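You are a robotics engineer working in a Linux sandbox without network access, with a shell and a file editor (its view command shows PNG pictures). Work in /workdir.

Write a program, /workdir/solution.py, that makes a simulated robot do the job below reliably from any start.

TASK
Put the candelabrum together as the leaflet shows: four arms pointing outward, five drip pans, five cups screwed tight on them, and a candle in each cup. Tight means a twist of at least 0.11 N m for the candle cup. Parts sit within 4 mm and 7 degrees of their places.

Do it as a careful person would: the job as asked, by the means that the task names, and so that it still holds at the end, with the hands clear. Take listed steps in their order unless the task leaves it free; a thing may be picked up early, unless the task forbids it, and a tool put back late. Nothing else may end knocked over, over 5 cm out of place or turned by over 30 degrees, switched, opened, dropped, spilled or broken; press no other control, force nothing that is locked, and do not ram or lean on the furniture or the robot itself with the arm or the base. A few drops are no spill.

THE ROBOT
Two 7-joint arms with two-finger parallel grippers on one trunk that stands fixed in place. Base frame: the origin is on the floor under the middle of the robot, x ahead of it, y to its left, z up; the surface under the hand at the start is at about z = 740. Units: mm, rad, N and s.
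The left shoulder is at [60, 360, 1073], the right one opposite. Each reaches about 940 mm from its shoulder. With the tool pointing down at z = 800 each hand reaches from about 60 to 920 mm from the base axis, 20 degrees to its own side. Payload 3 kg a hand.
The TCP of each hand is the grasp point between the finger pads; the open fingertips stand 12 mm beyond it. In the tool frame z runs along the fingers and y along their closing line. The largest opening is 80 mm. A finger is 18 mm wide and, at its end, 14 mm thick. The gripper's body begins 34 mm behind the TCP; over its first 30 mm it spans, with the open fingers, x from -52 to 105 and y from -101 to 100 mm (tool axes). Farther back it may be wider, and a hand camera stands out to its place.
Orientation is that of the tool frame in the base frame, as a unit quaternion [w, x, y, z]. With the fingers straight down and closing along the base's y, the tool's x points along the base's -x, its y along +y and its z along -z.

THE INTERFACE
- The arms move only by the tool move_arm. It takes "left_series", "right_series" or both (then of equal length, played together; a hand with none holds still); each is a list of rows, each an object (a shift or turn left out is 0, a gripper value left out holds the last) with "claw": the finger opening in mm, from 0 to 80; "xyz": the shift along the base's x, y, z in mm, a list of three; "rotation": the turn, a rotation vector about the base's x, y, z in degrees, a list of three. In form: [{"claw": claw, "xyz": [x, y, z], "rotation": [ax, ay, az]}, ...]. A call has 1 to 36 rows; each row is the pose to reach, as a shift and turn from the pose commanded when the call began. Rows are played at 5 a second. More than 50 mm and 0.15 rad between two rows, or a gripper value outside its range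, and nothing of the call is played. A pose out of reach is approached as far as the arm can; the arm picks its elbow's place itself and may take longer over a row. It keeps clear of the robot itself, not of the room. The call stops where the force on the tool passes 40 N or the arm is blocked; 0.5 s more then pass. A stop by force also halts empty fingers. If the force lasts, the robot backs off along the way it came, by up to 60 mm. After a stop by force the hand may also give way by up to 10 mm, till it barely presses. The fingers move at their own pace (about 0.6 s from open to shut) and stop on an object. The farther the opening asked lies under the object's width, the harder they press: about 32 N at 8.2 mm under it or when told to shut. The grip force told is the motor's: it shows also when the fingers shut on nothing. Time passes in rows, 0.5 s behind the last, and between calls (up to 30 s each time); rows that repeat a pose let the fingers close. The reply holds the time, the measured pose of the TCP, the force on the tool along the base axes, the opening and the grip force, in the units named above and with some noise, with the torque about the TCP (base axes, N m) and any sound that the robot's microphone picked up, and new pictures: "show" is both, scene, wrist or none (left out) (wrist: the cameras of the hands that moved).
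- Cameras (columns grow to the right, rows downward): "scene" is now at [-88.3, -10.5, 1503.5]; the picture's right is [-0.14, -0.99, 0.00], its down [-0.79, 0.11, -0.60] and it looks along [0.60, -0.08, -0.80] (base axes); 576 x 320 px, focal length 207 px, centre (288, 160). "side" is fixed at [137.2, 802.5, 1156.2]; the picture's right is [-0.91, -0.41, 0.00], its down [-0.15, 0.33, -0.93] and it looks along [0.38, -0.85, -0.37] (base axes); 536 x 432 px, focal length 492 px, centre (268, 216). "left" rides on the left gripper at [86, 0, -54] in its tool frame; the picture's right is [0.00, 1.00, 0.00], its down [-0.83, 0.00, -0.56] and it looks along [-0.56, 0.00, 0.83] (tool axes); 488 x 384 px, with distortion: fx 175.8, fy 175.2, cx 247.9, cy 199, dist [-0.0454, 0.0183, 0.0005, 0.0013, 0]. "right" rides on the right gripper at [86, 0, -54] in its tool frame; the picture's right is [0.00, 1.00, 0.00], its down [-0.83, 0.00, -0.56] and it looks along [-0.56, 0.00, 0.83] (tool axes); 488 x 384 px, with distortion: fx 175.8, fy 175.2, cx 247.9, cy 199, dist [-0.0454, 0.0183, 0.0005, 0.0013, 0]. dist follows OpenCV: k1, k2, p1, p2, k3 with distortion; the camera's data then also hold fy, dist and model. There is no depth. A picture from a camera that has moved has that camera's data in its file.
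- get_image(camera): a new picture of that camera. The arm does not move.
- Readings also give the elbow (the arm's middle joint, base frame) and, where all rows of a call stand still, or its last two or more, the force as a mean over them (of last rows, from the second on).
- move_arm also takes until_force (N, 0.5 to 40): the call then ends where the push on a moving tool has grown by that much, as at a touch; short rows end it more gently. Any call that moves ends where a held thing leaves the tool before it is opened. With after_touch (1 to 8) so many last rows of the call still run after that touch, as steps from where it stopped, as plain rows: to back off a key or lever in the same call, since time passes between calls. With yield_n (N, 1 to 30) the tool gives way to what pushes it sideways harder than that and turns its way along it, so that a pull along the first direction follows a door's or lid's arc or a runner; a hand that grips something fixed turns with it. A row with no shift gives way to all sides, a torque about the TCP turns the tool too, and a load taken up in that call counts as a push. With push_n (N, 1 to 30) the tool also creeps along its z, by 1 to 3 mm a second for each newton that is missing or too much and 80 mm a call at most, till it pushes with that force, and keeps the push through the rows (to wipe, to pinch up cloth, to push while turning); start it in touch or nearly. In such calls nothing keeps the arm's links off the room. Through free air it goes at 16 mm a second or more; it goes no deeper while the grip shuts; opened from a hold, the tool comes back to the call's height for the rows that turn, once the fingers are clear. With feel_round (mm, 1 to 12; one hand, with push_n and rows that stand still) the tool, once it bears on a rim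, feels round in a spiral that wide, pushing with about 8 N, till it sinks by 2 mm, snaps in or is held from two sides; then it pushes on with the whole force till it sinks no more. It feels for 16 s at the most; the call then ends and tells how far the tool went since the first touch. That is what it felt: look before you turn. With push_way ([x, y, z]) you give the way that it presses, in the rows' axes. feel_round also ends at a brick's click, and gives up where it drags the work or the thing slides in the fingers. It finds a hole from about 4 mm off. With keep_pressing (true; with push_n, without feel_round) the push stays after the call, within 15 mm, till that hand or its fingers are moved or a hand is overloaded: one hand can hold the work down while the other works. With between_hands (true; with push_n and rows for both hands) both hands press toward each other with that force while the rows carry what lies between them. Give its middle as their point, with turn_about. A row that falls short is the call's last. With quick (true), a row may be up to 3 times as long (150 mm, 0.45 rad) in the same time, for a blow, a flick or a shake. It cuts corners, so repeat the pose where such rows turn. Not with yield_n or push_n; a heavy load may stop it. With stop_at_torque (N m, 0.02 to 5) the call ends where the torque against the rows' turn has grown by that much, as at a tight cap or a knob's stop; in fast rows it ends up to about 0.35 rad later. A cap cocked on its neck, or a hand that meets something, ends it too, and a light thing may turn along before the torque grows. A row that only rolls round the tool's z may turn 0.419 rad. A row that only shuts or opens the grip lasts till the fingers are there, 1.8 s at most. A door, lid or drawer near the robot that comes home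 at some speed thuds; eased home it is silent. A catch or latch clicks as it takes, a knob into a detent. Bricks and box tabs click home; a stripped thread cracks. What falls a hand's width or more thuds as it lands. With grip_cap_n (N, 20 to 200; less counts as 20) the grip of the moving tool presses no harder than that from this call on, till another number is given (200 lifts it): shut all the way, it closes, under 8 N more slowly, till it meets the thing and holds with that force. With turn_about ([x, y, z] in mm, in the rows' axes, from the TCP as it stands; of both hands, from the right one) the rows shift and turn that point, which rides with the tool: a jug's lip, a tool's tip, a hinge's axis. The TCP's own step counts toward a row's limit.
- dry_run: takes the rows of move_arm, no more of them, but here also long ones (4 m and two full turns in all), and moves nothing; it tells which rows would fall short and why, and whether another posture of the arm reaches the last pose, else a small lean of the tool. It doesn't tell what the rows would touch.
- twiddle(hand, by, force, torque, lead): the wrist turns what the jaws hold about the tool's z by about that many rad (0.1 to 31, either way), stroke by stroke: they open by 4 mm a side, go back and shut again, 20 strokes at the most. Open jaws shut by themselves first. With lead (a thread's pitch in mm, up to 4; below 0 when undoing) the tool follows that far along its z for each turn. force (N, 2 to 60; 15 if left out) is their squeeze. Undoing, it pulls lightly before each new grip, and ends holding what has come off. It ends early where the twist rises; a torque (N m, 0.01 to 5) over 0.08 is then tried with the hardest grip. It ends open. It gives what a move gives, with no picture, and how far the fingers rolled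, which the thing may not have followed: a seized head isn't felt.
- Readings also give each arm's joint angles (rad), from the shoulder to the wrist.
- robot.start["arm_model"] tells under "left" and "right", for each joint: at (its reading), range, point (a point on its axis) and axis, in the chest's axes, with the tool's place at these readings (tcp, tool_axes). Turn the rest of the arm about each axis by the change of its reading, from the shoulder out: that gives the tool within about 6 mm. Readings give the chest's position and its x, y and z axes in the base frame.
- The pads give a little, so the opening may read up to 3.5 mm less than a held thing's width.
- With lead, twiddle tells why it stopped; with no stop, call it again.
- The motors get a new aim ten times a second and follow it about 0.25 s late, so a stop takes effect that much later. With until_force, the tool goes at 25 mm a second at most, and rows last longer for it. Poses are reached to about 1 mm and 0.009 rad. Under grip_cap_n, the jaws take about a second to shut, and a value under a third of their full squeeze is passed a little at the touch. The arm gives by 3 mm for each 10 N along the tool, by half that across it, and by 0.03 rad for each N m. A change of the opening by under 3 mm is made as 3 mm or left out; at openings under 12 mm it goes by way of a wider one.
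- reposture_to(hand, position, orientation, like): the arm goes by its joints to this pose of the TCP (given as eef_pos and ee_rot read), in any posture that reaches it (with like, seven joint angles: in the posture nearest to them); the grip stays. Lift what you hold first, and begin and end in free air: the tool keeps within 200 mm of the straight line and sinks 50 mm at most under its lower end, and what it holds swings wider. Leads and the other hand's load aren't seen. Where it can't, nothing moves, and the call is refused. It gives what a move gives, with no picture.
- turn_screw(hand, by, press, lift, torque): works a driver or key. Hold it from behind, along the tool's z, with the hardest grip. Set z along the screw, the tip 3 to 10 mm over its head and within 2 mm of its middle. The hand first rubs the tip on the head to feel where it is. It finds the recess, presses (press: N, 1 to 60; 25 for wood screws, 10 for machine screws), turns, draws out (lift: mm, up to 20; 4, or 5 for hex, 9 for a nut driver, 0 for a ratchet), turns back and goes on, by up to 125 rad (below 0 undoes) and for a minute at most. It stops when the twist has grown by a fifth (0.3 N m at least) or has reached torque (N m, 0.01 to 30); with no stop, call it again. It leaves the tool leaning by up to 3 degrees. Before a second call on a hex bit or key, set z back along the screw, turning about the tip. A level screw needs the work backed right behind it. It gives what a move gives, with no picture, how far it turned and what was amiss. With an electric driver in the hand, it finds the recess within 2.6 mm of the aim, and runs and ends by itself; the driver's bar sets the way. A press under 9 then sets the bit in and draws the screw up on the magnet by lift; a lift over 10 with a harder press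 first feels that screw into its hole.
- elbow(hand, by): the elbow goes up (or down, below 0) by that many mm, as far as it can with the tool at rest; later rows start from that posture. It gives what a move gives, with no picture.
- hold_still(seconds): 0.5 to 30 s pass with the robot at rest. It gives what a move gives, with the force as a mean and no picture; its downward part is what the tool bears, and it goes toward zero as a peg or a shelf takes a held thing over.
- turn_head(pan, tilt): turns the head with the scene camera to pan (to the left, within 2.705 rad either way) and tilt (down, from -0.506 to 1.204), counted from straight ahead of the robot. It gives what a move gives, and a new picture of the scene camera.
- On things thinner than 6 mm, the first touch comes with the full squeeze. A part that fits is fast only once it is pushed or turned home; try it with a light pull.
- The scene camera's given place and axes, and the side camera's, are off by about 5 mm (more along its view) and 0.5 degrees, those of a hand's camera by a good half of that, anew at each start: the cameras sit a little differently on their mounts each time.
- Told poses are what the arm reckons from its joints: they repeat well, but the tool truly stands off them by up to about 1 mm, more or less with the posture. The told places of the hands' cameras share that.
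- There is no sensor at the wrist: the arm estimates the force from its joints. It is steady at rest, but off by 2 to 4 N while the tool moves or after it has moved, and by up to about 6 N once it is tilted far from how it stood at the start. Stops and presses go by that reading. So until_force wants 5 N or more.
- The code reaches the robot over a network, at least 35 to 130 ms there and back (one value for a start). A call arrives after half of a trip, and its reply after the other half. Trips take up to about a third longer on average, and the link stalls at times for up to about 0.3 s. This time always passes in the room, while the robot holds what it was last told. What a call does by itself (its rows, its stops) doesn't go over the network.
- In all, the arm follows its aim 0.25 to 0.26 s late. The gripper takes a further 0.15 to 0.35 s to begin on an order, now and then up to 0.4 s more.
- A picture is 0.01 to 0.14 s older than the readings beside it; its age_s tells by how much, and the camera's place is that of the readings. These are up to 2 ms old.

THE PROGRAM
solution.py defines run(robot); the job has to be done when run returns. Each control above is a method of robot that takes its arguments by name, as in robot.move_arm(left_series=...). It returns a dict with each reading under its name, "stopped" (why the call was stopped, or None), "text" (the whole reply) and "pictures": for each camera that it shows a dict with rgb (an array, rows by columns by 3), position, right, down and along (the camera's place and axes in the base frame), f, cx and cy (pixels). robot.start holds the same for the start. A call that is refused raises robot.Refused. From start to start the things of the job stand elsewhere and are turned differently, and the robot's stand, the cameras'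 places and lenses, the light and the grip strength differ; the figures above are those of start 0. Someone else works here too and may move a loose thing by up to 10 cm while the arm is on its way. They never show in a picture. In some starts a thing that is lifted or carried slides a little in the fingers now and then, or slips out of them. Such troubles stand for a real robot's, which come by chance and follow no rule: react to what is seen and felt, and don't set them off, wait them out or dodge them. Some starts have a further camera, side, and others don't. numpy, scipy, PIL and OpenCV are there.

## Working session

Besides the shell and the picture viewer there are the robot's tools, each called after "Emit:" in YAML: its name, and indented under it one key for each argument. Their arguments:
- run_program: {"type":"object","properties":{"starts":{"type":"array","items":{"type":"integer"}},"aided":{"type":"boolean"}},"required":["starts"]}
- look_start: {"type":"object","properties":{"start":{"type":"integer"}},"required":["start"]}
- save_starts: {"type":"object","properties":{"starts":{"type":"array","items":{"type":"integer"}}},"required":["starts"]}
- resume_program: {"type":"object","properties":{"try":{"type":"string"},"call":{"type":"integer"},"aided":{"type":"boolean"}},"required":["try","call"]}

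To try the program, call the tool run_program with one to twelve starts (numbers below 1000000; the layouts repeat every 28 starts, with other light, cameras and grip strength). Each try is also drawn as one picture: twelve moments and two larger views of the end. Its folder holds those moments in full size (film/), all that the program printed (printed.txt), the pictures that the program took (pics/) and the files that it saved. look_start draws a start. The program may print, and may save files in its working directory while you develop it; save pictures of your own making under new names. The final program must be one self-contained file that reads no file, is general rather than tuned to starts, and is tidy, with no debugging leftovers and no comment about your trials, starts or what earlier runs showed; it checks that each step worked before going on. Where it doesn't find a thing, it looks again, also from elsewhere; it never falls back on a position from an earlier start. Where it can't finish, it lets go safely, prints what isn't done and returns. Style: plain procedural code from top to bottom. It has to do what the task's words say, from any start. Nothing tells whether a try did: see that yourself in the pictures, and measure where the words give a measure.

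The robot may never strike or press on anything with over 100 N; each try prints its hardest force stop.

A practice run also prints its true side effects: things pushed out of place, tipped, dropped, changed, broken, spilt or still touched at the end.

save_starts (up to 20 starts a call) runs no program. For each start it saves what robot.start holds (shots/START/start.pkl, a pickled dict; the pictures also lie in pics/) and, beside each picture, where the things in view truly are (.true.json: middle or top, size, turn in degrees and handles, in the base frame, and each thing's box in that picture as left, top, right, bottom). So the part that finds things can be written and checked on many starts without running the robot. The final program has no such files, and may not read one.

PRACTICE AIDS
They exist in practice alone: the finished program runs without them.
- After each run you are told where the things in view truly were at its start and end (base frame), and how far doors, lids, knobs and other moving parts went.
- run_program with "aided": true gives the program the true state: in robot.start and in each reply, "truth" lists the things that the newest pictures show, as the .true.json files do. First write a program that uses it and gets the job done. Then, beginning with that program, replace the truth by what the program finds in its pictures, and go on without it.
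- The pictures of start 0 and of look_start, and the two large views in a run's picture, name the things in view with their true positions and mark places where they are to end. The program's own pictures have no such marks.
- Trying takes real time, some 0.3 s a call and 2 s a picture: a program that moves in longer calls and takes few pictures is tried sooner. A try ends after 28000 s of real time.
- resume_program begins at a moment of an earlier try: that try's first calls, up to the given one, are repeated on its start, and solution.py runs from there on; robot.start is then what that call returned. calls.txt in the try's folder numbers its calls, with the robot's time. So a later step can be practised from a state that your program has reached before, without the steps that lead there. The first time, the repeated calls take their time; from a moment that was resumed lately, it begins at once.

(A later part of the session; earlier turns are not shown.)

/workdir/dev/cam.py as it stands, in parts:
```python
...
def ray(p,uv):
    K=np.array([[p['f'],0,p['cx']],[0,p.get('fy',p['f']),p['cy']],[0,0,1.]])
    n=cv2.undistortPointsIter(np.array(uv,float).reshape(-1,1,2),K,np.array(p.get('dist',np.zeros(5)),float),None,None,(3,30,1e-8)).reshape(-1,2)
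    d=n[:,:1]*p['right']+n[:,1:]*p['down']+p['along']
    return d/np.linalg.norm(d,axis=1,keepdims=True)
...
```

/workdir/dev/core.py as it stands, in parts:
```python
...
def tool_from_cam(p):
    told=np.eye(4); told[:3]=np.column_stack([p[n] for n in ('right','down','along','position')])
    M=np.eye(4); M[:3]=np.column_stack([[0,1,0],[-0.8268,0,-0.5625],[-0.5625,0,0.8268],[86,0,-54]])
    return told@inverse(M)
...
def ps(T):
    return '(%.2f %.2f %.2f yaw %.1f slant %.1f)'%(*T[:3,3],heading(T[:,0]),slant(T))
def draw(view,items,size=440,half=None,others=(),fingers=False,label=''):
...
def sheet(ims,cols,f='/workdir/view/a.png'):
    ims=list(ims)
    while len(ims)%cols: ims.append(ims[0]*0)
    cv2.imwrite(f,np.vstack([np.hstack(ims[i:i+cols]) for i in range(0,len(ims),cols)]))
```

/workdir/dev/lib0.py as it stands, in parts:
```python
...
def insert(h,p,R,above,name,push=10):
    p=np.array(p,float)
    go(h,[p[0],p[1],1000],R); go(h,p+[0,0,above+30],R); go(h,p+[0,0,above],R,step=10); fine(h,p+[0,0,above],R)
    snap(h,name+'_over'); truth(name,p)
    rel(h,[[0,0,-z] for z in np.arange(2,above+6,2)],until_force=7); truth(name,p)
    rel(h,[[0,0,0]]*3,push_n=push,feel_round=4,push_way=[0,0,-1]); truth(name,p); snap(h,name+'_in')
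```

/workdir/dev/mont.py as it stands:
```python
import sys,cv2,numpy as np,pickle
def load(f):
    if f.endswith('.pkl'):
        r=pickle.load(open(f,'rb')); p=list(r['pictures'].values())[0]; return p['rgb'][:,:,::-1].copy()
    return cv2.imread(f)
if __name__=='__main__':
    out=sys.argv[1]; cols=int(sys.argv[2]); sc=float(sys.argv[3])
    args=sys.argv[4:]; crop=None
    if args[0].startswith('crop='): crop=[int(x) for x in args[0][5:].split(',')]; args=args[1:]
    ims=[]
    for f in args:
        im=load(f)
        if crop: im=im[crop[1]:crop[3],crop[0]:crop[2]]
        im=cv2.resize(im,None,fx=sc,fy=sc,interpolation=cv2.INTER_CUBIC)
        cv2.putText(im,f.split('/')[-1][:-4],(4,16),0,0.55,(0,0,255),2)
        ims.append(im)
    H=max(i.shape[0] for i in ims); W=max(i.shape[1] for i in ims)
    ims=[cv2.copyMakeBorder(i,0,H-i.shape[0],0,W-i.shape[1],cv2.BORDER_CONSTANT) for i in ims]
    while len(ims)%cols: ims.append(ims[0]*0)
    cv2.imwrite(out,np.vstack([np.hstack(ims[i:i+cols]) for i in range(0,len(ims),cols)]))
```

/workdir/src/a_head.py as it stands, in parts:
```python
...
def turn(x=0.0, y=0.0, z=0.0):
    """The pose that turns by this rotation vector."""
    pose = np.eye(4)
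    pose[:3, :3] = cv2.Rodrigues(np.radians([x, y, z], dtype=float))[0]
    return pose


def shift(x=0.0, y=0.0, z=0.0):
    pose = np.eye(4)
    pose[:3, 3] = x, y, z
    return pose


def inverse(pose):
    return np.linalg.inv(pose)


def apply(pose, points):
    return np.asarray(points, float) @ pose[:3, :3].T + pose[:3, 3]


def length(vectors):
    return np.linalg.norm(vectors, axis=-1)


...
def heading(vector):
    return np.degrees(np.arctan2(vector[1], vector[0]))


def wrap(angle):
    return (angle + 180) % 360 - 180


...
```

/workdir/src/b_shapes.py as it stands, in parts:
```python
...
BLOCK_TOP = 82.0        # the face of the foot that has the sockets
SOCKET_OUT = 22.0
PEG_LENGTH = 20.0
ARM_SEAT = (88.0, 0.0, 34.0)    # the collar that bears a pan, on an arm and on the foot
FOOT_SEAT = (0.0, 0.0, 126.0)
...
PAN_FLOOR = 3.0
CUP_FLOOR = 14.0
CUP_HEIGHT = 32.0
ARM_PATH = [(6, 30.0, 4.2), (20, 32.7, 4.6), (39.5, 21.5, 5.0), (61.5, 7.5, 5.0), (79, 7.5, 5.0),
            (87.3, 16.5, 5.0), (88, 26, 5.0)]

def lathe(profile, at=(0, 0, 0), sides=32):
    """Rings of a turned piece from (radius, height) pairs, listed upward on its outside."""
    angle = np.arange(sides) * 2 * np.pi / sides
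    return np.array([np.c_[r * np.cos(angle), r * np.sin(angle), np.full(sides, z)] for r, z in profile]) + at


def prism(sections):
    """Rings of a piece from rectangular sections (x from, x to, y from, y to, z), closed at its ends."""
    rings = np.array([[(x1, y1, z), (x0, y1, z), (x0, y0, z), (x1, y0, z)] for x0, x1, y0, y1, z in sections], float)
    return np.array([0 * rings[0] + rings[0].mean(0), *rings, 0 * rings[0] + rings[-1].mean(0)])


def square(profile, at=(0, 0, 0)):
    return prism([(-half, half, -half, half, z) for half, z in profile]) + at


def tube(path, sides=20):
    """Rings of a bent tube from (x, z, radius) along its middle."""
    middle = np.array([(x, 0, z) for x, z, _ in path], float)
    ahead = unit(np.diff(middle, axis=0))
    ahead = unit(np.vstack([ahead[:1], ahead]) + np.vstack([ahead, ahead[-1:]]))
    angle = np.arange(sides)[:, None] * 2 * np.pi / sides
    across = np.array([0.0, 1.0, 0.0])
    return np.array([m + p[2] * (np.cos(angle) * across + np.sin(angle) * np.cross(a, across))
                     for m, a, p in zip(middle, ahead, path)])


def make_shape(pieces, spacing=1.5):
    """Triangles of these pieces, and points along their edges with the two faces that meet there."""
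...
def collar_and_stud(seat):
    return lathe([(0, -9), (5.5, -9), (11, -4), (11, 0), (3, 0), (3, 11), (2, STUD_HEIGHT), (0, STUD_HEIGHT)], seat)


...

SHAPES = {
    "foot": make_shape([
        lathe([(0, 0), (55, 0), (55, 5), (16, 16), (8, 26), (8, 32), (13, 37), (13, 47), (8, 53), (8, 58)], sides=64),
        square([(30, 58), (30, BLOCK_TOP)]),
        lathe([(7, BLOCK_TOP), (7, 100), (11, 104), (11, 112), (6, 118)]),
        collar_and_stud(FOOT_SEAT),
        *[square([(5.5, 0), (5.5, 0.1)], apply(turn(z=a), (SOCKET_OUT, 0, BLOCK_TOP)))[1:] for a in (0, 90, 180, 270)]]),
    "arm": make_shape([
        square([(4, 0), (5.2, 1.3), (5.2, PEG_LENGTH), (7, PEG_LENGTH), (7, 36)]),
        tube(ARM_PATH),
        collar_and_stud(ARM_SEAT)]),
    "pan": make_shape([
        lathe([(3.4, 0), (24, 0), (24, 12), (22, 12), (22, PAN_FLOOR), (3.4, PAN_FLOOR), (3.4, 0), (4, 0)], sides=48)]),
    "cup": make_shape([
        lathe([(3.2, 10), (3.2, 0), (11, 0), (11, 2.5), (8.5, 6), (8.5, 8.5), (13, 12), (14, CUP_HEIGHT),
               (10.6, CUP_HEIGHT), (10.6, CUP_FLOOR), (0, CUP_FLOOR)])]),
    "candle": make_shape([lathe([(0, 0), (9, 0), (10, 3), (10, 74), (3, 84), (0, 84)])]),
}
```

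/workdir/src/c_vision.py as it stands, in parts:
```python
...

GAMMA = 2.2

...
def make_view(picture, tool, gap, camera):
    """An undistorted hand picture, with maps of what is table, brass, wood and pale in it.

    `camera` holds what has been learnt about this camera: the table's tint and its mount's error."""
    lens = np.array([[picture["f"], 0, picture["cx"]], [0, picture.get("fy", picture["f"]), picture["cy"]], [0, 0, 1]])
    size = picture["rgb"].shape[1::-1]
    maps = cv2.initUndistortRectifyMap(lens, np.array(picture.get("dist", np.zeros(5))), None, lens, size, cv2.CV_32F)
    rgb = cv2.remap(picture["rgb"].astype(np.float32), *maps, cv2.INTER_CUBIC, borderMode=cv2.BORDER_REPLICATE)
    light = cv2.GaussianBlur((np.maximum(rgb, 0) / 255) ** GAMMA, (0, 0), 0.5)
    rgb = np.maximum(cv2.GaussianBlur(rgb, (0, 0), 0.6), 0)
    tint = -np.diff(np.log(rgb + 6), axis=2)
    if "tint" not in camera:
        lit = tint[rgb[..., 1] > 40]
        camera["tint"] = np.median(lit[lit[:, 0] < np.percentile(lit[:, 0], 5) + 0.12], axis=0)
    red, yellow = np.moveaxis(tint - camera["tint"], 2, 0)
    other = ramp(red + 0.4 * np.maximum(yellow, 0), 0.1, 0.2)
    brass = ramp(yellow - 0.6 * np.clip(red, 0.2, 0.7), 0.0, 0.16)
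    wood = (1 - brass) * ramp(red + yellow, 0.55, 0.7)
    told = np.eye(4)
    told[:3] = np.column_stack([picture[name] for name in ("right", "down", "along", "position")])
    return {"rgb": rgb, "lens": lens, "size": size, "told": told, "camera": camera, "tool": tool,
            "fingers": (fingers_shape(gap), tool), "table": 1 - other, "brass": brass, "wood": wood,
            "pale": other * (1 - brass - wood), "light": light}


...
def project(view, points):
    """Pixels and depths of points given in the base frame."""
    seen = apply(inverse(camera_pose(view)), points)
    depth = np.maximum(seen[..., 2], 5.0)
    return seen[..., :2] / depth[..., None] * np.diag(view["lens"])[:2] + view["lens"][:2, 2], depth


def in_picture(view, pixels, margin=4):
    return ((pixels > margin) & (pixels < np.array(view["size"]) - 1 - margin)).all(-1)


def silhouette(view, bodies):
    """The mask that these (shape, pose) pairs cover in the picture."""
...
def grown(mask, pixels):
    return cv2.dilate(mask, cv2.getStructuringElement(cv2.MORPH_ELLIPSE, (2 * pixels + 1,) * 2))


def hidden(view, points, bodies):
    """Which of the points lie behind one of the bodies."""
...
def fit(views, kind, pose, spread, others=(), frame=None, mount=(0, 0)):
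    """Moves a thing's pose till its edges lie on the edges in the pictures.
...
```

View /workdir/view/b.png

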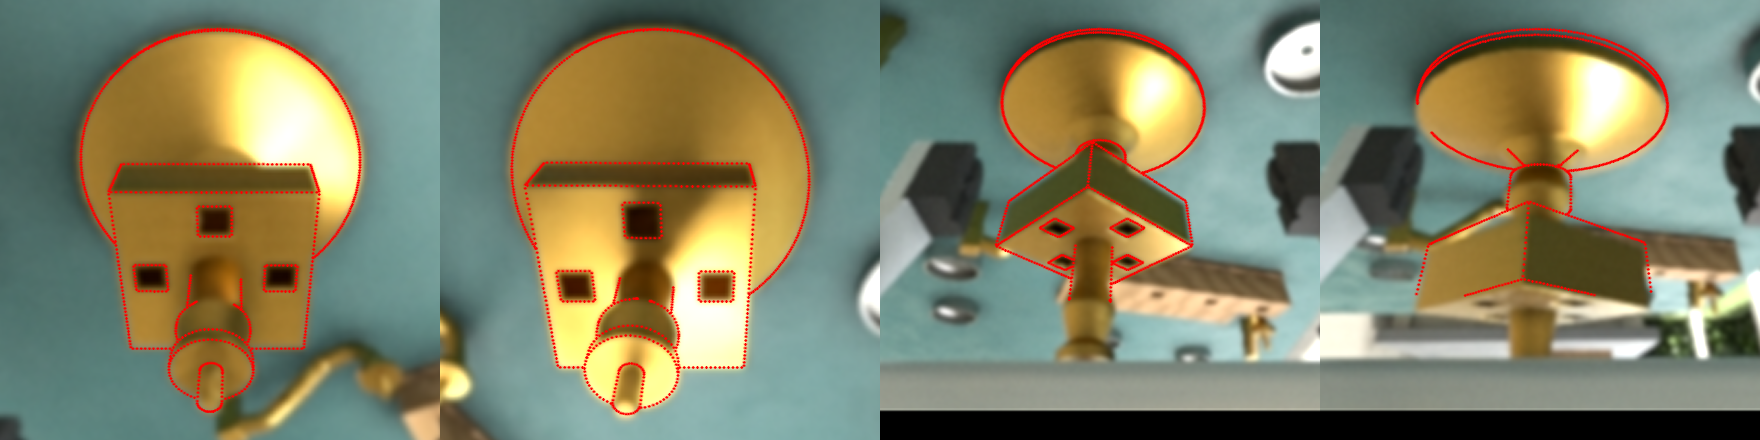

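```bash
cd /workdir && cat > dev/c.py <<'E'
import sys; sys.path.insert(0,'dev')
from cam import *
d=pickle.load(open('shots/0/start.pkl','rb')); p=d['pictures']['side']
def hit(uv,n,x0):
    r=ray(p,(np.array(uv)+.5)/3-.5)[0]; return p['position']+r*((x0-p['position'])@n)/(r@n)
Z=np.array([0,0,1.]); a=hit((412,722),Z,740*Z); b=hit((701,553),Z,740*Z); print(a,b,np.linalg.norm(a-b))
n=(a-b)/np.linalg.norm(a-b); print(hit((188,318),n,a)-a,hit((548,254),n,b)-b,hit((203,678),Z,740*Z)-a)
print('table corner',hit((1310,505),Z,740*Z),hit((693,438),Z,740*Z))
print('rack',hit((934,548),Z,740*Z),hit((1220,581),Z,740*Z))
q=hit((1220,581),Z,740*Z); print(hit((1221,562),np.array([0,1.,0]),q))
q=hit((992,893),Z,740*Z); print('jig',hit((994,850),np.array([0,1.,0]),q))
E
python3 dev/c.py; cd runs/005_start0;  python3 ../../dev/mont.py ../../view/b.png 6 1.5 crop=150,90,350,370 arm_grip.pkl arm_over.pkl arm_in.pkl pan_over.pkl pan_on.pkl cup_over.pkl cup_in.pkl cup_on.pkl candle_grip.pkl candle_over.pkl candle_in.pkl candle_on.pkl
```

```text
[759.15402834  75.56913176 740.        ] [ 756.31604252 -338.30146764  740.        ] 413.88032957642815
[150.82967619  -1.03426646 262.56059233] [147.51370321  -1.01152824 260.38142261] [189.07631736  -0.24244392   0.        ]
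table corner [ 264.77686487 -735.02648698  740.        ] [ 977.71209595 -733.96228486  740.        ]
rack [ 565.9915961  -440.69895669  740.        ] [ 307.32953615 -453.56248426  740.        ]
[ 308.22839682 -453.56248426  757.24387516]
jig [330.32823245 127.94019591 766.41750643]
```

View /workdir/view/b.png

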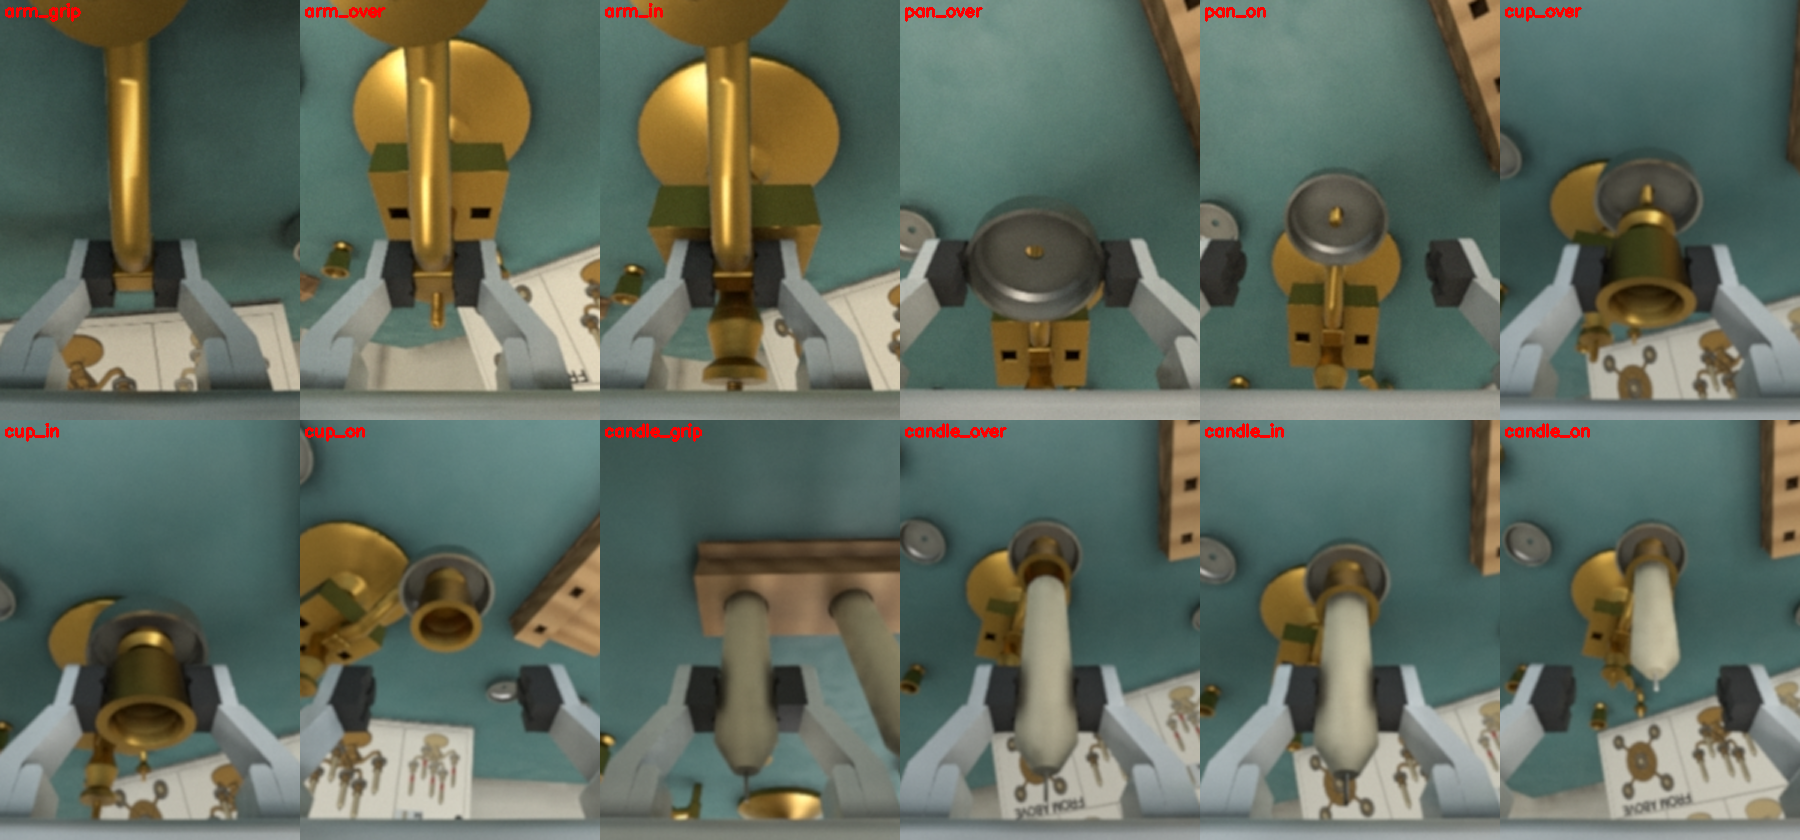

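```bash
cd /workdir && python3 - <<'E'
s=open('src/b_shapes.py').read()
i=s.index('SHAPES = {')
s=s[:i]+'''SHAPES = {
    "foot": make_shape([
        lathe([(0, 0), (62, 0), (62, 7), (20, 16), (8, 28), (13, 34), (13, 46), (8, 53), (8, 60)], sides=64),
        square([(31, 60), (31, BLOCK_TOP)]),
        lathe([(8, BLOCK_TOP), (8, 102), (10.5, 107), (6, 118)]),
        collar_and_stud(FOOT_SEAT),
        *[square([(5, 0), (5, 0.1)], apply(turn(z=a), (SOCKET_OUT, 0, BLOCK_TOP)))[1:] for a in (0, 90, 180, 270)]]),
    "arm": make_shape([
        square([(4, 0), (5, 1.3), (5, PEG_LENGTH), (6.8, PEG_LENGTH), (6.8, 36)]),
        tube(ARM_PATH),
        collar_and_stud(ARM_SEAT)]),
    "pan": make_shape([
        lathe([(3.4, 0), (24.5, 0), (24.5, 12), (22, 12), (22, PAN_FLOOR), (3.4, PAN_FLOOR), (3.4, 0)], sides=48)]),
    "cup": make_shape([
        lathe([(3.3, 10), (3.3, 0), (12, 0), (12, 2.5), (9, 6), (9, 8.8), (13.5, 12.8), (14.7, CUP_HEIGHT),
               (10.6, CUP_HEIGHT), (10.6, CUP_FLOOR), (0, CUP_FLOOR)])]),
    "candle": make_shape([lathe([(0, 0), (9, 0), (10, 3), (10, 80), (3, 90), (0, 90)])]),
    "leaflet": make_shape([prism([(0, 4, -210, 210, 0), (148, 152, -210, 210, 257)])], 6),
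}
COLOURS = {"foot": "brass", "arm": "brass", "pan": "pale", "cup": "brass", "candle": "pale", "leaflet": "paper"}
# The ways in which each kind can rest on the table, the upright one first.
RESTS = {
    "foot": [np.eye(4)],
    "leaflet": [np.eye(4)],
    "arm": [turn(y=2)] + [shift(z=4.6) @ turn(y=-0.6) @ turn(x=side * 79) for side in (1, -1)],
    "pan": [np.eye(4), shift(z=12) @ turn(x=180)],
    "cup": [np.eye(4), shift(z=CUP_HEIGHT) @ turn(x=180), shift(-16, 0, 14) @ turn(y=90)],
    "candle": [shift(z=5), shift(-45, 0, 10) @ turn(y=90)],
}


'''
s=s.replace('SOCKET_OUT = 22.0','SOCKET_OUT = 21.0').replace('126.0','123.0')
s=s.replace('''[(6, 30.0, 4.2), (20, 32.7, 4.6), (39.5, 21.5, 5.0), (61.5, 7.5, 5.0), (79, 7.5, 5.0),
            (87.3, 16.5, 5.0), (88, 26, 5.0)]''','''[(6, 29), (22, 32), (39, 22.3), (61, 7.2), (78.5, 6.8), (86.7, 16.7), (88, 26)]''')
s=s.replace('def tube(path, sides=20)','def tube(path, radius, sides=20)').replace('from (x, z, radius) along','from (x, z) points along').replace('for x, z, _ in path','for x, z in path')
s=s.replace('m + p[2] * (','m + radius * (').replace('for m, a, p in zip(middle, ahead, path)','for m, a in zip(middle, ahead)').replace('tube(ARM_PATH)','tube(ARM_PATH, 5.4)')
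open('src/b_shapes.py','w').write(s)
E
sed -i 's/GAMMA = 2.2/GAMMA = 1.0/' src/c_vision.py
cat > src/d_find.py <<'E'
# ---------------------------------------------------------------- finding things on the table

def body(thing):
    return SHAPES[thing["kind"]], thing["pose"]


def cloud(thing):
    return apply(thing["pose"], SHAPES[thing["kind"]]["cloud"])


def middle(thing):
    points = cloud(thing)
    return (points.min(0) + points.max(0)) / 2


def table_grid(low, high, step):
    x, y = np.meshgrid(np.arange(low[0], high[0], step), np.arange(low[1], high[1], step))
    return np.c_[x.ravel(), y.ravel(), np.full(x.size, TABLE)]


def colour_maps(views, colour, known):
    """Each view's map of a colour, not a number where the hand or a known thing covers it."""
    return [np.where(grown(silhouette(view, [view["fingers"], *map(body, known)]), 2), np.nan, view[colour])
            for view in views]


def colour_at(views, maps, points):
    """The mean and the least value that the maps show at these points; near views count more."""
    total, weights, least = np.zeros(points.shape[:-1]), np.zeros(points.shape[:-1]), np.full(points.shape[:-1], np.nan)
    for view, values in zip(views, maps):
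        pixels = project(view, points)[0]
        inside = in_picture(view, pixels)
        pixels = np.where(inside[..., None], pixels + 0.5, 0).astype(int)
        value = np.where(inside, values[pixels[..., 1], pixels[..., 0]], np.nan)
        weight = np.isfinite(value) / ((points - view["told"][:3, 3]) ** 2).sum(-1)
        total, weights, least = total + weight * np.nan_to_num(value), weights + weight, np.fmin(least, value)
    return np.where(weights > 0, total / np.maximum(weights, 1e-12), 0.3), np.nan_to_num(least, nan=0.3)


def thinned(points, count):
    """So many of the points, spread out evenly."""
    chosen, gap = [0], length(points - points[0])
    while len(chosen) < count:
        chosen.append(gap.argmax())
        gap = np.minimum(gap, length(points - points[chosen[-1]]))
    return points[chosen]


def probe_points(kind, rest):
    """Points inside a thing that rests in this way, and points close beside it."""
    if kind == "leaflet":
        inner = [(0.58 * z + 6, y, z) for z in (3, 30, 80) for y in np.linspace(-202, 202, 7)]
        outer = [(-8, y, 0) for y in np.linspace(-202, 202, 7)] + [(x, y, 0) for x in (5, 15, 30) for y in (-218, 218)]
        return np.array(inner), np.array(outer)
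    skin = apply(rest, SHAPES[kind]["cloud"])
    core = np.array([skin[near].mean(0) for near in cKDTree(skin).query_ball_point(skin, 12)])
    around = table_grid(skin.min(0) - 12, skin.max(0) + 12, 1.5)[:, :2]
    gap = cKDTree(skin[:, :2]).query(around)[0]
    beyond = length(around) > 20 if kind == "pan" else length(around) > 62 if kind == "foot" else True
    around = around[(gap > 6) & (gap < 8) & beyond & (length(around) > 8)]
    nearest = cKDTree(skin[:, :2]).query(around, 4)[1]
    return thinned(core, 30), thinned(np.c_[around, skin[nearest, 2].mean(1)], 24)


def candidates(views, maps, kind, rest, spots, count):
    """Rough poses, among these spots, at which the colours agree with such a thing."""
    inner, outer = probe_points(kind, rest)
    yaws = range(0, 360, 8) if kind == "arm" else range(0, 360, 15) if abs(rest[2, 2]) < 0.5 else [0]
    yaws = {"foot": range(0, 90, 10), "leaflet": range(-45, 46, 3)}.get(kind, yaws)
    anchor = inner[np.argsort(length(inner[:, :2]))[:3]] if len(yaws) > 1 else inner[:6]
    spots = spots[colour_at(views, maps, spots[:, None] + anchor)[0].mean(1) > 0.3]
    if not len(spots):
        return []
    scores = np.zeros((len(yaws), len(spots)))
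    for score, yaw in zip(scores, yaws):
        likely = colour_at(views, maps, spots[:, None] + apply(turn(z=yaw), inner[:5]))[0].mean(1) > 0.35
        places = spots[likely, None]
        score[likely] = (colour_at(views, maps, places + apply(turn(z=yaw), inner))[0].mean(1)
                         - colour_at(views, maps, places + apply(turn(z=yaw), outer))[1].mean(1))
    poses = []
    while len(poses) < count and scores.max() > 0.35:
        i, j = np.unravel_index(scores.argmax(), scores.shape)
        poses.append(shift(*spots[j]) @ turn(z=yaws[i]) @ rest)
        scores[np.ix_(abs(wrap(np.array(yaws) - yaws[i])) < 50, length(spots - spots[j]) < 25)] = 0
    return poses


def nearest_views(views, kind, pose, count=3):
    """The views that show this thing largest and least cut off."""
    points = apply(pose, SHAPES[kind]["cloud"][::12])
    worth = []
    for view in views:
        seen = in_picture(view, project(view, points)[0]) & ~hidden(view, points, [view["fingers"]])
        worth.append(seen.mean() ** 3 / length(points.mean(0) - view["told"][:3, 3]))
    return [views[i] for i in np.argsort(worth)[::-1][:count]]


def colour_match(views, kind, pose, known):
    """How well this thing's colour fills its outline and stays within it: 1 at best."""
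    fill, spill = [np.zeros(0)], [np.zeros(1)]
    for view in views:
        mask = silhouette(view, [(SHAPES[kind], pose)])
        free = grown(silhouette(view, [view["fingers"], *map(body, known)]), 1) == 0
        band = int(np.clip(1200 / length(pose[:3, 3] - view["told"][:3, 3]), 3, 9))
        fill.append(view[COLOURS[kind]][(mask > 0) & free])
        spill.append(view[COLOURS[kind]][(grown(mask, band + 1) > grown(mask, 1)) & free])
    fill = np.concatenate(fill)
    return fill.mean() - np.concatenate(spill).mean() if len(fill) > 25 else 0.0


def settle(views, kind, pose, known, doubt=1.0):
    """A thing that rests on the table, its pose fitted to the pictures and rated."""
    views = nearest_views(views, kind, pose)
    lying = abs(pose[2, 2]) < 0.5
    height = 0 if kind in ("foot", "leaflet") else 4 if kind == "arm" or lying else 1.5
    spin = 8 if kind == "foot" else 3 if kind in ("arm", "leaflet") else 8 if lying else 0
    frame = shift(*middle({"kind": kind, "pose": pose}))
    pose, met = fit(views, kind, pose, [3 * doubt, 3 * doubt, height, 0, 0, spin * doubt], list(map(body, known)), frame)
    return {"kind": kind, "pose": pose, "met": met, "match": colour_match(views, kind, pose, known)}


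def overlap(one, two):
    if "leaflet" in (one["kind"], two["kind"]):
        leaflet, thing = (one, two) if one["kind"] == "leaflet" else (two, one)
        x, y, _ = apply(inverse(leaflet["pose"]), middle(thing))
        return x > 0 and abs(y) < 215
    small, large = sorted((cloud(one), cloud(two)), key=len)
    return (cKDTree(large).query(small)[0] < 6).mean() > 0.25


def find(views, wanted, known, low=(230, -820), high=(1010, 620), fallen=False):
    """The best things of the wanted kinds (kind: how many) in a stretch of the table, beside the known ones."""
    rated = []
    for kind, count in wanted.items():
        maps = colour_maps(views, COLOURS[kind], known)
        spots = table_grid(low, high, 8 if kind in ("foot", "leaflet") else 4)
        for rest in RESTS[kind] if fallen else RESTS[kind][:1]:
            for pose in candidates(views, maps, kind, rest, spots, 2 * count + 2):
                near = [other for other in known if length(middle(other) - pose[:3, 3]) < 220]
                rated.append(settle(views, kind, pose, near))
    found = []
    for thing in sorted(rated, key=lambda thing: -thing["met"] - thing["match"]):
        room = sum(other["kind"] == thing["kind"] for other in found) < wanted[thing["kind"]]
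        if room and believable(thing) and not any(overlap(thing, other) for other in known + found):
            found.append(thing)
    return found


def believable(thing):
    return thing["match"] > 0.45 and thing["met"] > 0.25


E
cat >> dev/core.py <<'E'
def truth0(s):
    T={}
    for f in glob.glob(f'/workdir/shots/{s%28}/pics/*.true.json'):
        for t in json.load(open(f))['things']: T[(t['name'],tuple(t['centre']))]=t
    return list(T.values())
CEN={'arm':(46,0,23),'pan':(0,0,6),'cup':(0,0,16),'candle':(0,0,45)}
def terr(th,truth):
    c=apply(th['pose'],CEN[th['kind']]); L=[t for t in truth if t['name'].endswith(th['kind'])]
    t=min(L,key=lambda t:length(c-t['centre'])); e=c-t['centre']
    if length(e)>25: return None
    return np.r_[e,wrap(heading(th['pose'][:,0])-t['yaw']) if th['kind']=='arm' else 0]
E
python3 - <<'E'
s=open('/workdir/src/c_vision.py').read()
s=s.replace('''"pale": other * (1 - brass - wood), "light": light}''','''"pale": other * (1 - brass - wood), "paper": other, "light": light}''')
open('/workdir/src/c_vision.py','w').write(s)
E
cat > dev/c.py <<'E'
exec(open('/workdir/dev/core.py').read())
ims=[]
for s in map(int,sys.argv[1:]):
    cams={h:{'error':np.eye(4)} for h in HANDS}; V=[]
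    for r in pickle.load(open(f'runs/007_start{s}/survey.pkl','rb'))[::-1]:
        for h in HANDS: p=r['pictures'][h]; V.append(make_view(p,tool_from_cam(p),80,cams[h]))
    t=time.time(); K=find(V,{'foot':1},[]); t1=time.time()
    c=K[0]['pose'][:3,3]; K+=find(V,{'leaflet':1},K,c[:2]+(150,-150),c[:2]+(400,150)); t2=time.time()
    F=find(V,{'arm':4,'pan':5,'cup':5,'candle':5},K); t3=time.time()
    print(s,[ps(k['pose'])+' %.2f %.2f'%(k['met'],k['match']) for k in K],'%.1f %.1f %.1f'%(t1-t,t2-t1,t3-t2))
    for kind in CEN:
        L=[f for f in F if f['kind']==kind]; E=[terr(f,truth0(s)) for f in L]
        print('  ',kind,len(L),'met',np.array([f['met'] for f in L]),'match',np.array([f['match'] for f in L]),'err',[None if e is None else round(float(length(e)),1) for e in E])
    ims.append(draw(V[3],[(f['kind'],f['pose']) for f in K+F],600,200))
sheet(ims[:3],3)
E
python3 dev/c.py 0 1 2 3 4 > /tmp/o1 & python3 dev/c.py 5 6 7 8 9; wait; cat /tmp/o1
```

```text
5 ['(594.22 -150.11 740.00 yaw 37.0 slant 0.0) 0.34 0.89', '(757.95 -282.74 740.00 yaw 2.1 slant 0.0) 0.53 0.83'] 2.6 3.3 18.3
   arm 4 met [0.59 0.53 0.51 0.49] match [0.87 0.84 0.86 0.82] err [4.8, 5.1, 5.7, 4.9]
   pan 5 met [0.52 0.53 0.47 0.49 0.52] match [0.87 0.83 0.88 0.85 0.82] err [4.4, 7.4, 6.7, 6.6, 7.2]
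   cup 5 met [0.53 0.52 0.54 0.51 0.5 ] match [0.87 0.86 0.84 0.86 0.86] err [None, 5.2, 5.3, None, None]
   candle 5 met [0.54 0.55 0.55 0.52 0.41] match [0.74 0.72 0.72 0.74 0.47] err [5.1, 5.1, 5.0, 5.2, 2.6]
6 ['(595.68 -52.68 740.00 yaw 45.7 slant 0.0) 0.41 0.93', '(853.97 -43.86 740.00 yaw -1.5 slant 0.0) 0.60 0.89'] 1.3 1.6 20.7
   arm 4 met [0.59 0.55 0.48 0.43] match [0.89 0.88 0.84 0.77] err [2.2, 2.0, 2.5, 4.1]
   pan 5 met [0.58 0.58 0.52 0.48 0.4 ] match [0.89 0.86 0.82 0.85 0.82] err [4.0, 2.5, 3.8, 3.2, 4.4]
   cup 5 met [0.53 0.51 0.48 0.46 0.4 ] match [0.85 0.86 0.87 0.81 0.87] err [3.4, None, None, 2.1, None]
   candle 5 met [0.58 0.51 0.47 0.46 0.45] match [0.77 0.7  0.67 0.63 0.57] err [4.5, 5.3, 4.8, 5.2, 5.8]
7 ['(643.77 -204.58 740.00 yaw -45.0 slant 0.0) 0.65 0.97', '(874.03 -85.99 740.00 yaw -1.1 slant 0.0) 0.53 0.79'] 1.2 0.9 18.4
   arm 4 met [0.59 0.46 0.4  0.4 ] match [0.83 0.77 0.81 0.46] err [7.3, 7.4, 6.3, 9.5]
   pan 5 met [0.56 0.56 0.48 0.46 0.44] match [0.87 0.86 0.84 0.82 0.76] err [7.4, 8.9, 6.1, 5.8, 6.5]
   cup 5 met [0.55 0.57 0.56 0.53 0.53] match [0.87 0.86 0.85 0.87 0.78] err [None, 6.3, 6.2, None, None]
   candle 5 met [0.62 0.64 0.62 0.59 0.58] match [0.81 0.79 0.78 0.8  0.76] err [6.1, 5.9, 11.9, 7.9, 6.1]
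8 ['(592.54 -149.17 740.00 yaw 44.9 slant 0.0) 0.66 0.96', '(830.75 -145.07 740.00 yaw 1.4 slant 0.0) 0.66 0.81'] 2.5 1.2 16.1
   arm 4 met [0.55 0.5  0.52 0.45] match [0.83 0.87 0.85 0.84] err [3.2, 2.3, 3.7, 1.7]
   pan 5 met [0.46 0.42 0.45 0.4  0.46] match [0.88 0.89 0.84 0.86 0.76] err [2.4, 3.6, 1.9, 3.6, 1.0]
   cup 5 met [0.59 0.54 0.52 0.54 0.55] match [0.87 0.87 0.88 0.84 0.75] err [4.8, None, None, 3.6, None]
   candle 5 met [0.63 0.62 0.61 0.58 0.56] match [0.78 0.74 0.73 0.71 0.68] err [3.6, 3.7, 3.2, 3.0, 2.8]
9 ['(695.78 -94.59 740.00 yaw 44.6 slant 0.0) 0.45 0.74', '(864.40 -39.08 740.00 yaw -20.7 slant 0.0) 0.54 0.72'] 2.0 1.2 19.1
   arm 4 met [0.61 0.58 0.52 0.47] match [0.9  0.86 0.88 0.87] err [8.3, 5.9, 7.1, 7.5]
   pan 5 met [0.58 0.52 0.51 0.58 0.55] match [0.85 0.88 0.82 0.73 0.73] err [5.0, 2.9, 5.6, 5.9, 5.4]
   cup 5 met [0.58 0.56 0.53 0.53 0.47] match [0.84 0.84 0.82 0.79 0.79] err [None, 4.9, None, None, 4.4]
   candle 4 met [0.64 0.61 0.58 0.59] match [0.81 0.79 0.76 0.74] err [3.7, 4.4, 6.3, 3.2]
0 ['(493.99 -99.01 740.00 yaw 44.7 slant 0.0) 0.42 0.81', '(757.68 -130.71 740.00 yaw 0.1 slant 0.0) 0.53 0.76'] 1.7 1.4 17.6
   arm 4 met [0.42 0.43 0.37 0.43] match [0.8  0.76 0.77 0.52] err [8.6, 3.9, 9.9, 0.9]
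   pan 5 met [0.44 0.39 0.43 0.37 0.37] match [0.85 0.88 0.84 0.86 0.74] err [7.8, 7.5, 8.0, 6.3, 2.2]
   cup 5 met [0.45 0.43 0.38 0.39 0.37] match [0.85 0.86 0.81 0.78 0.73] err [3.9, None, None, None, 7.1]
   candle 5 met [0.51 0.48 0.49 0.45 0.36] match [0.7  0.63 0.58 0.57 0.52] err [5.2, 5.4, 5.2, 4.3, 4.2]
1 ['(592.98 -145.68 740.00 yaw 44.8 slant 0.0) 0.70 0.96', '(847.99 -213.47 740.00 yaw -0.4 slant 0.0) 0.79 0.86'] 2.8 1.5 19.4
   arm 4 met [0.61 0.58 0.54 0.5 ] match [0.89 0.91 0.85 0.84] err [4.4, 4.8, 5.4, 4.5]
   pan 5 met [0.48 0.53 0.51 0.5  0.49] match [0.9  0.82 0.84 0.85 0.83] err [4.8, 3.3, 4.3, 3.5, 3.4]
   cup 5 met [0.61 0.57 0.6  0.56 0.64] match [0.91 0.89 0.85 0.88 0.8 ] err [None, 2.3, None, None, 4.0]
   candle 5 met [0.68 0.64 0.67 0.65 0.56] match [0.72 0.7  0.67 0.67 0.71] err [5.2, 4.7, 5.1, 4.6, 3.7]
2 ['(646.28 -98.68 740.00 yaw 45.3 slant 0.0) 0.45 0.82', '(892.74 -32.55 740.00 yaw -4.7 slant 0.0) 0.41 0.62'] 2.4 1.4 18.9
   arm 4 met [0.43 0.43 0.44 0.39] match [0.82 0.66 0.59 0.62] err [6.1, 6.1, 6.4, 2.3]
   pan 5 met [0.39 0.38 0.36 0.29 0.28] match [0.83 0.8  0.8  0.78 0.75] err [6.5, 4.7, 2.3, 5.5, 8.4]
   cup 5 met [0.47 0.44 0.43 0.32 0.33] match [0.85 0.83 0.8  0.65 0.59] err [5.0, 2.0, None, None, None]
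   candle 5 met [0.58 0.59 0.51 0.51 0.51] match [0.79 0.78 0.72 0.72 0.7 ] err [2.4, 2.8, 3.2, 3.1, 3.8]
3 ['(494.05 -101.55 740.00 yaw 45.2 slant 0.0) 0.55 0.92', '(723.02 -62.40 740.00 yaw 0.9 slant 0.0) 0.67 0.82'] 2.4 1.4 15.4
   arm 4 met [0.6  0.58 0.59 0.56] match [0.89 0.9  0.88 0.84] err [5.7, 5.0, 2.6, 2.5]
   pan 5 met [0.6  0.61 0.59 0.57 0.55] match [0.9  0.88 0.87 0.86 0.87] err [3.0, 4.2, 5.3, 3.4, 3.9]
   cup 5 met [0.6  0.57 0.58 0.59 0.58] match [0.87 0.88 0.88 0.85 0.85] err [4.0, None, 3.9, None, None]
   candle 5 met [0.66 0.61 0.63 0.61 0.5 ] match [0.75 0.66 0.61 0.61 0.56] err [1.1, 1.4, 1.2, 1.6, 1.1]
4 ['(543.58 -150.46 740.00 yaw 44.7 slant 0.0) 0.52 0.83', '(794.20 -160.36 740.00 yaw 3.6 slant 0.0) 0.56 0.78'] 2.4 1.7 18.9
   arm 4 met [0.58 0.57 0.52 0.49] match [0.85 0.83 0.8  0.81] err [4.5, 6.7, 3.9, 3.3]
   pan 5 met [0.46 0.42 0.42 0.36 0.49] match [0.89 0.87 0.85 0.89 0.76] err [8.4, 7.0, 1.7, 6.4, 3.6]
   cup 5 met [0.58 0.58 0.56 0.53 0.49] match [0.86 0.86 0.87 0.87 0.86] err [None, None, 6.9, None, 3.4]
   candle 5 met [0.63 0.61 0.59 0.59 0.52] match [0.74 0.72 0.72 0.62 0.52] err [6.0, 6.2, 6.3, 6.1, 6.7]
```

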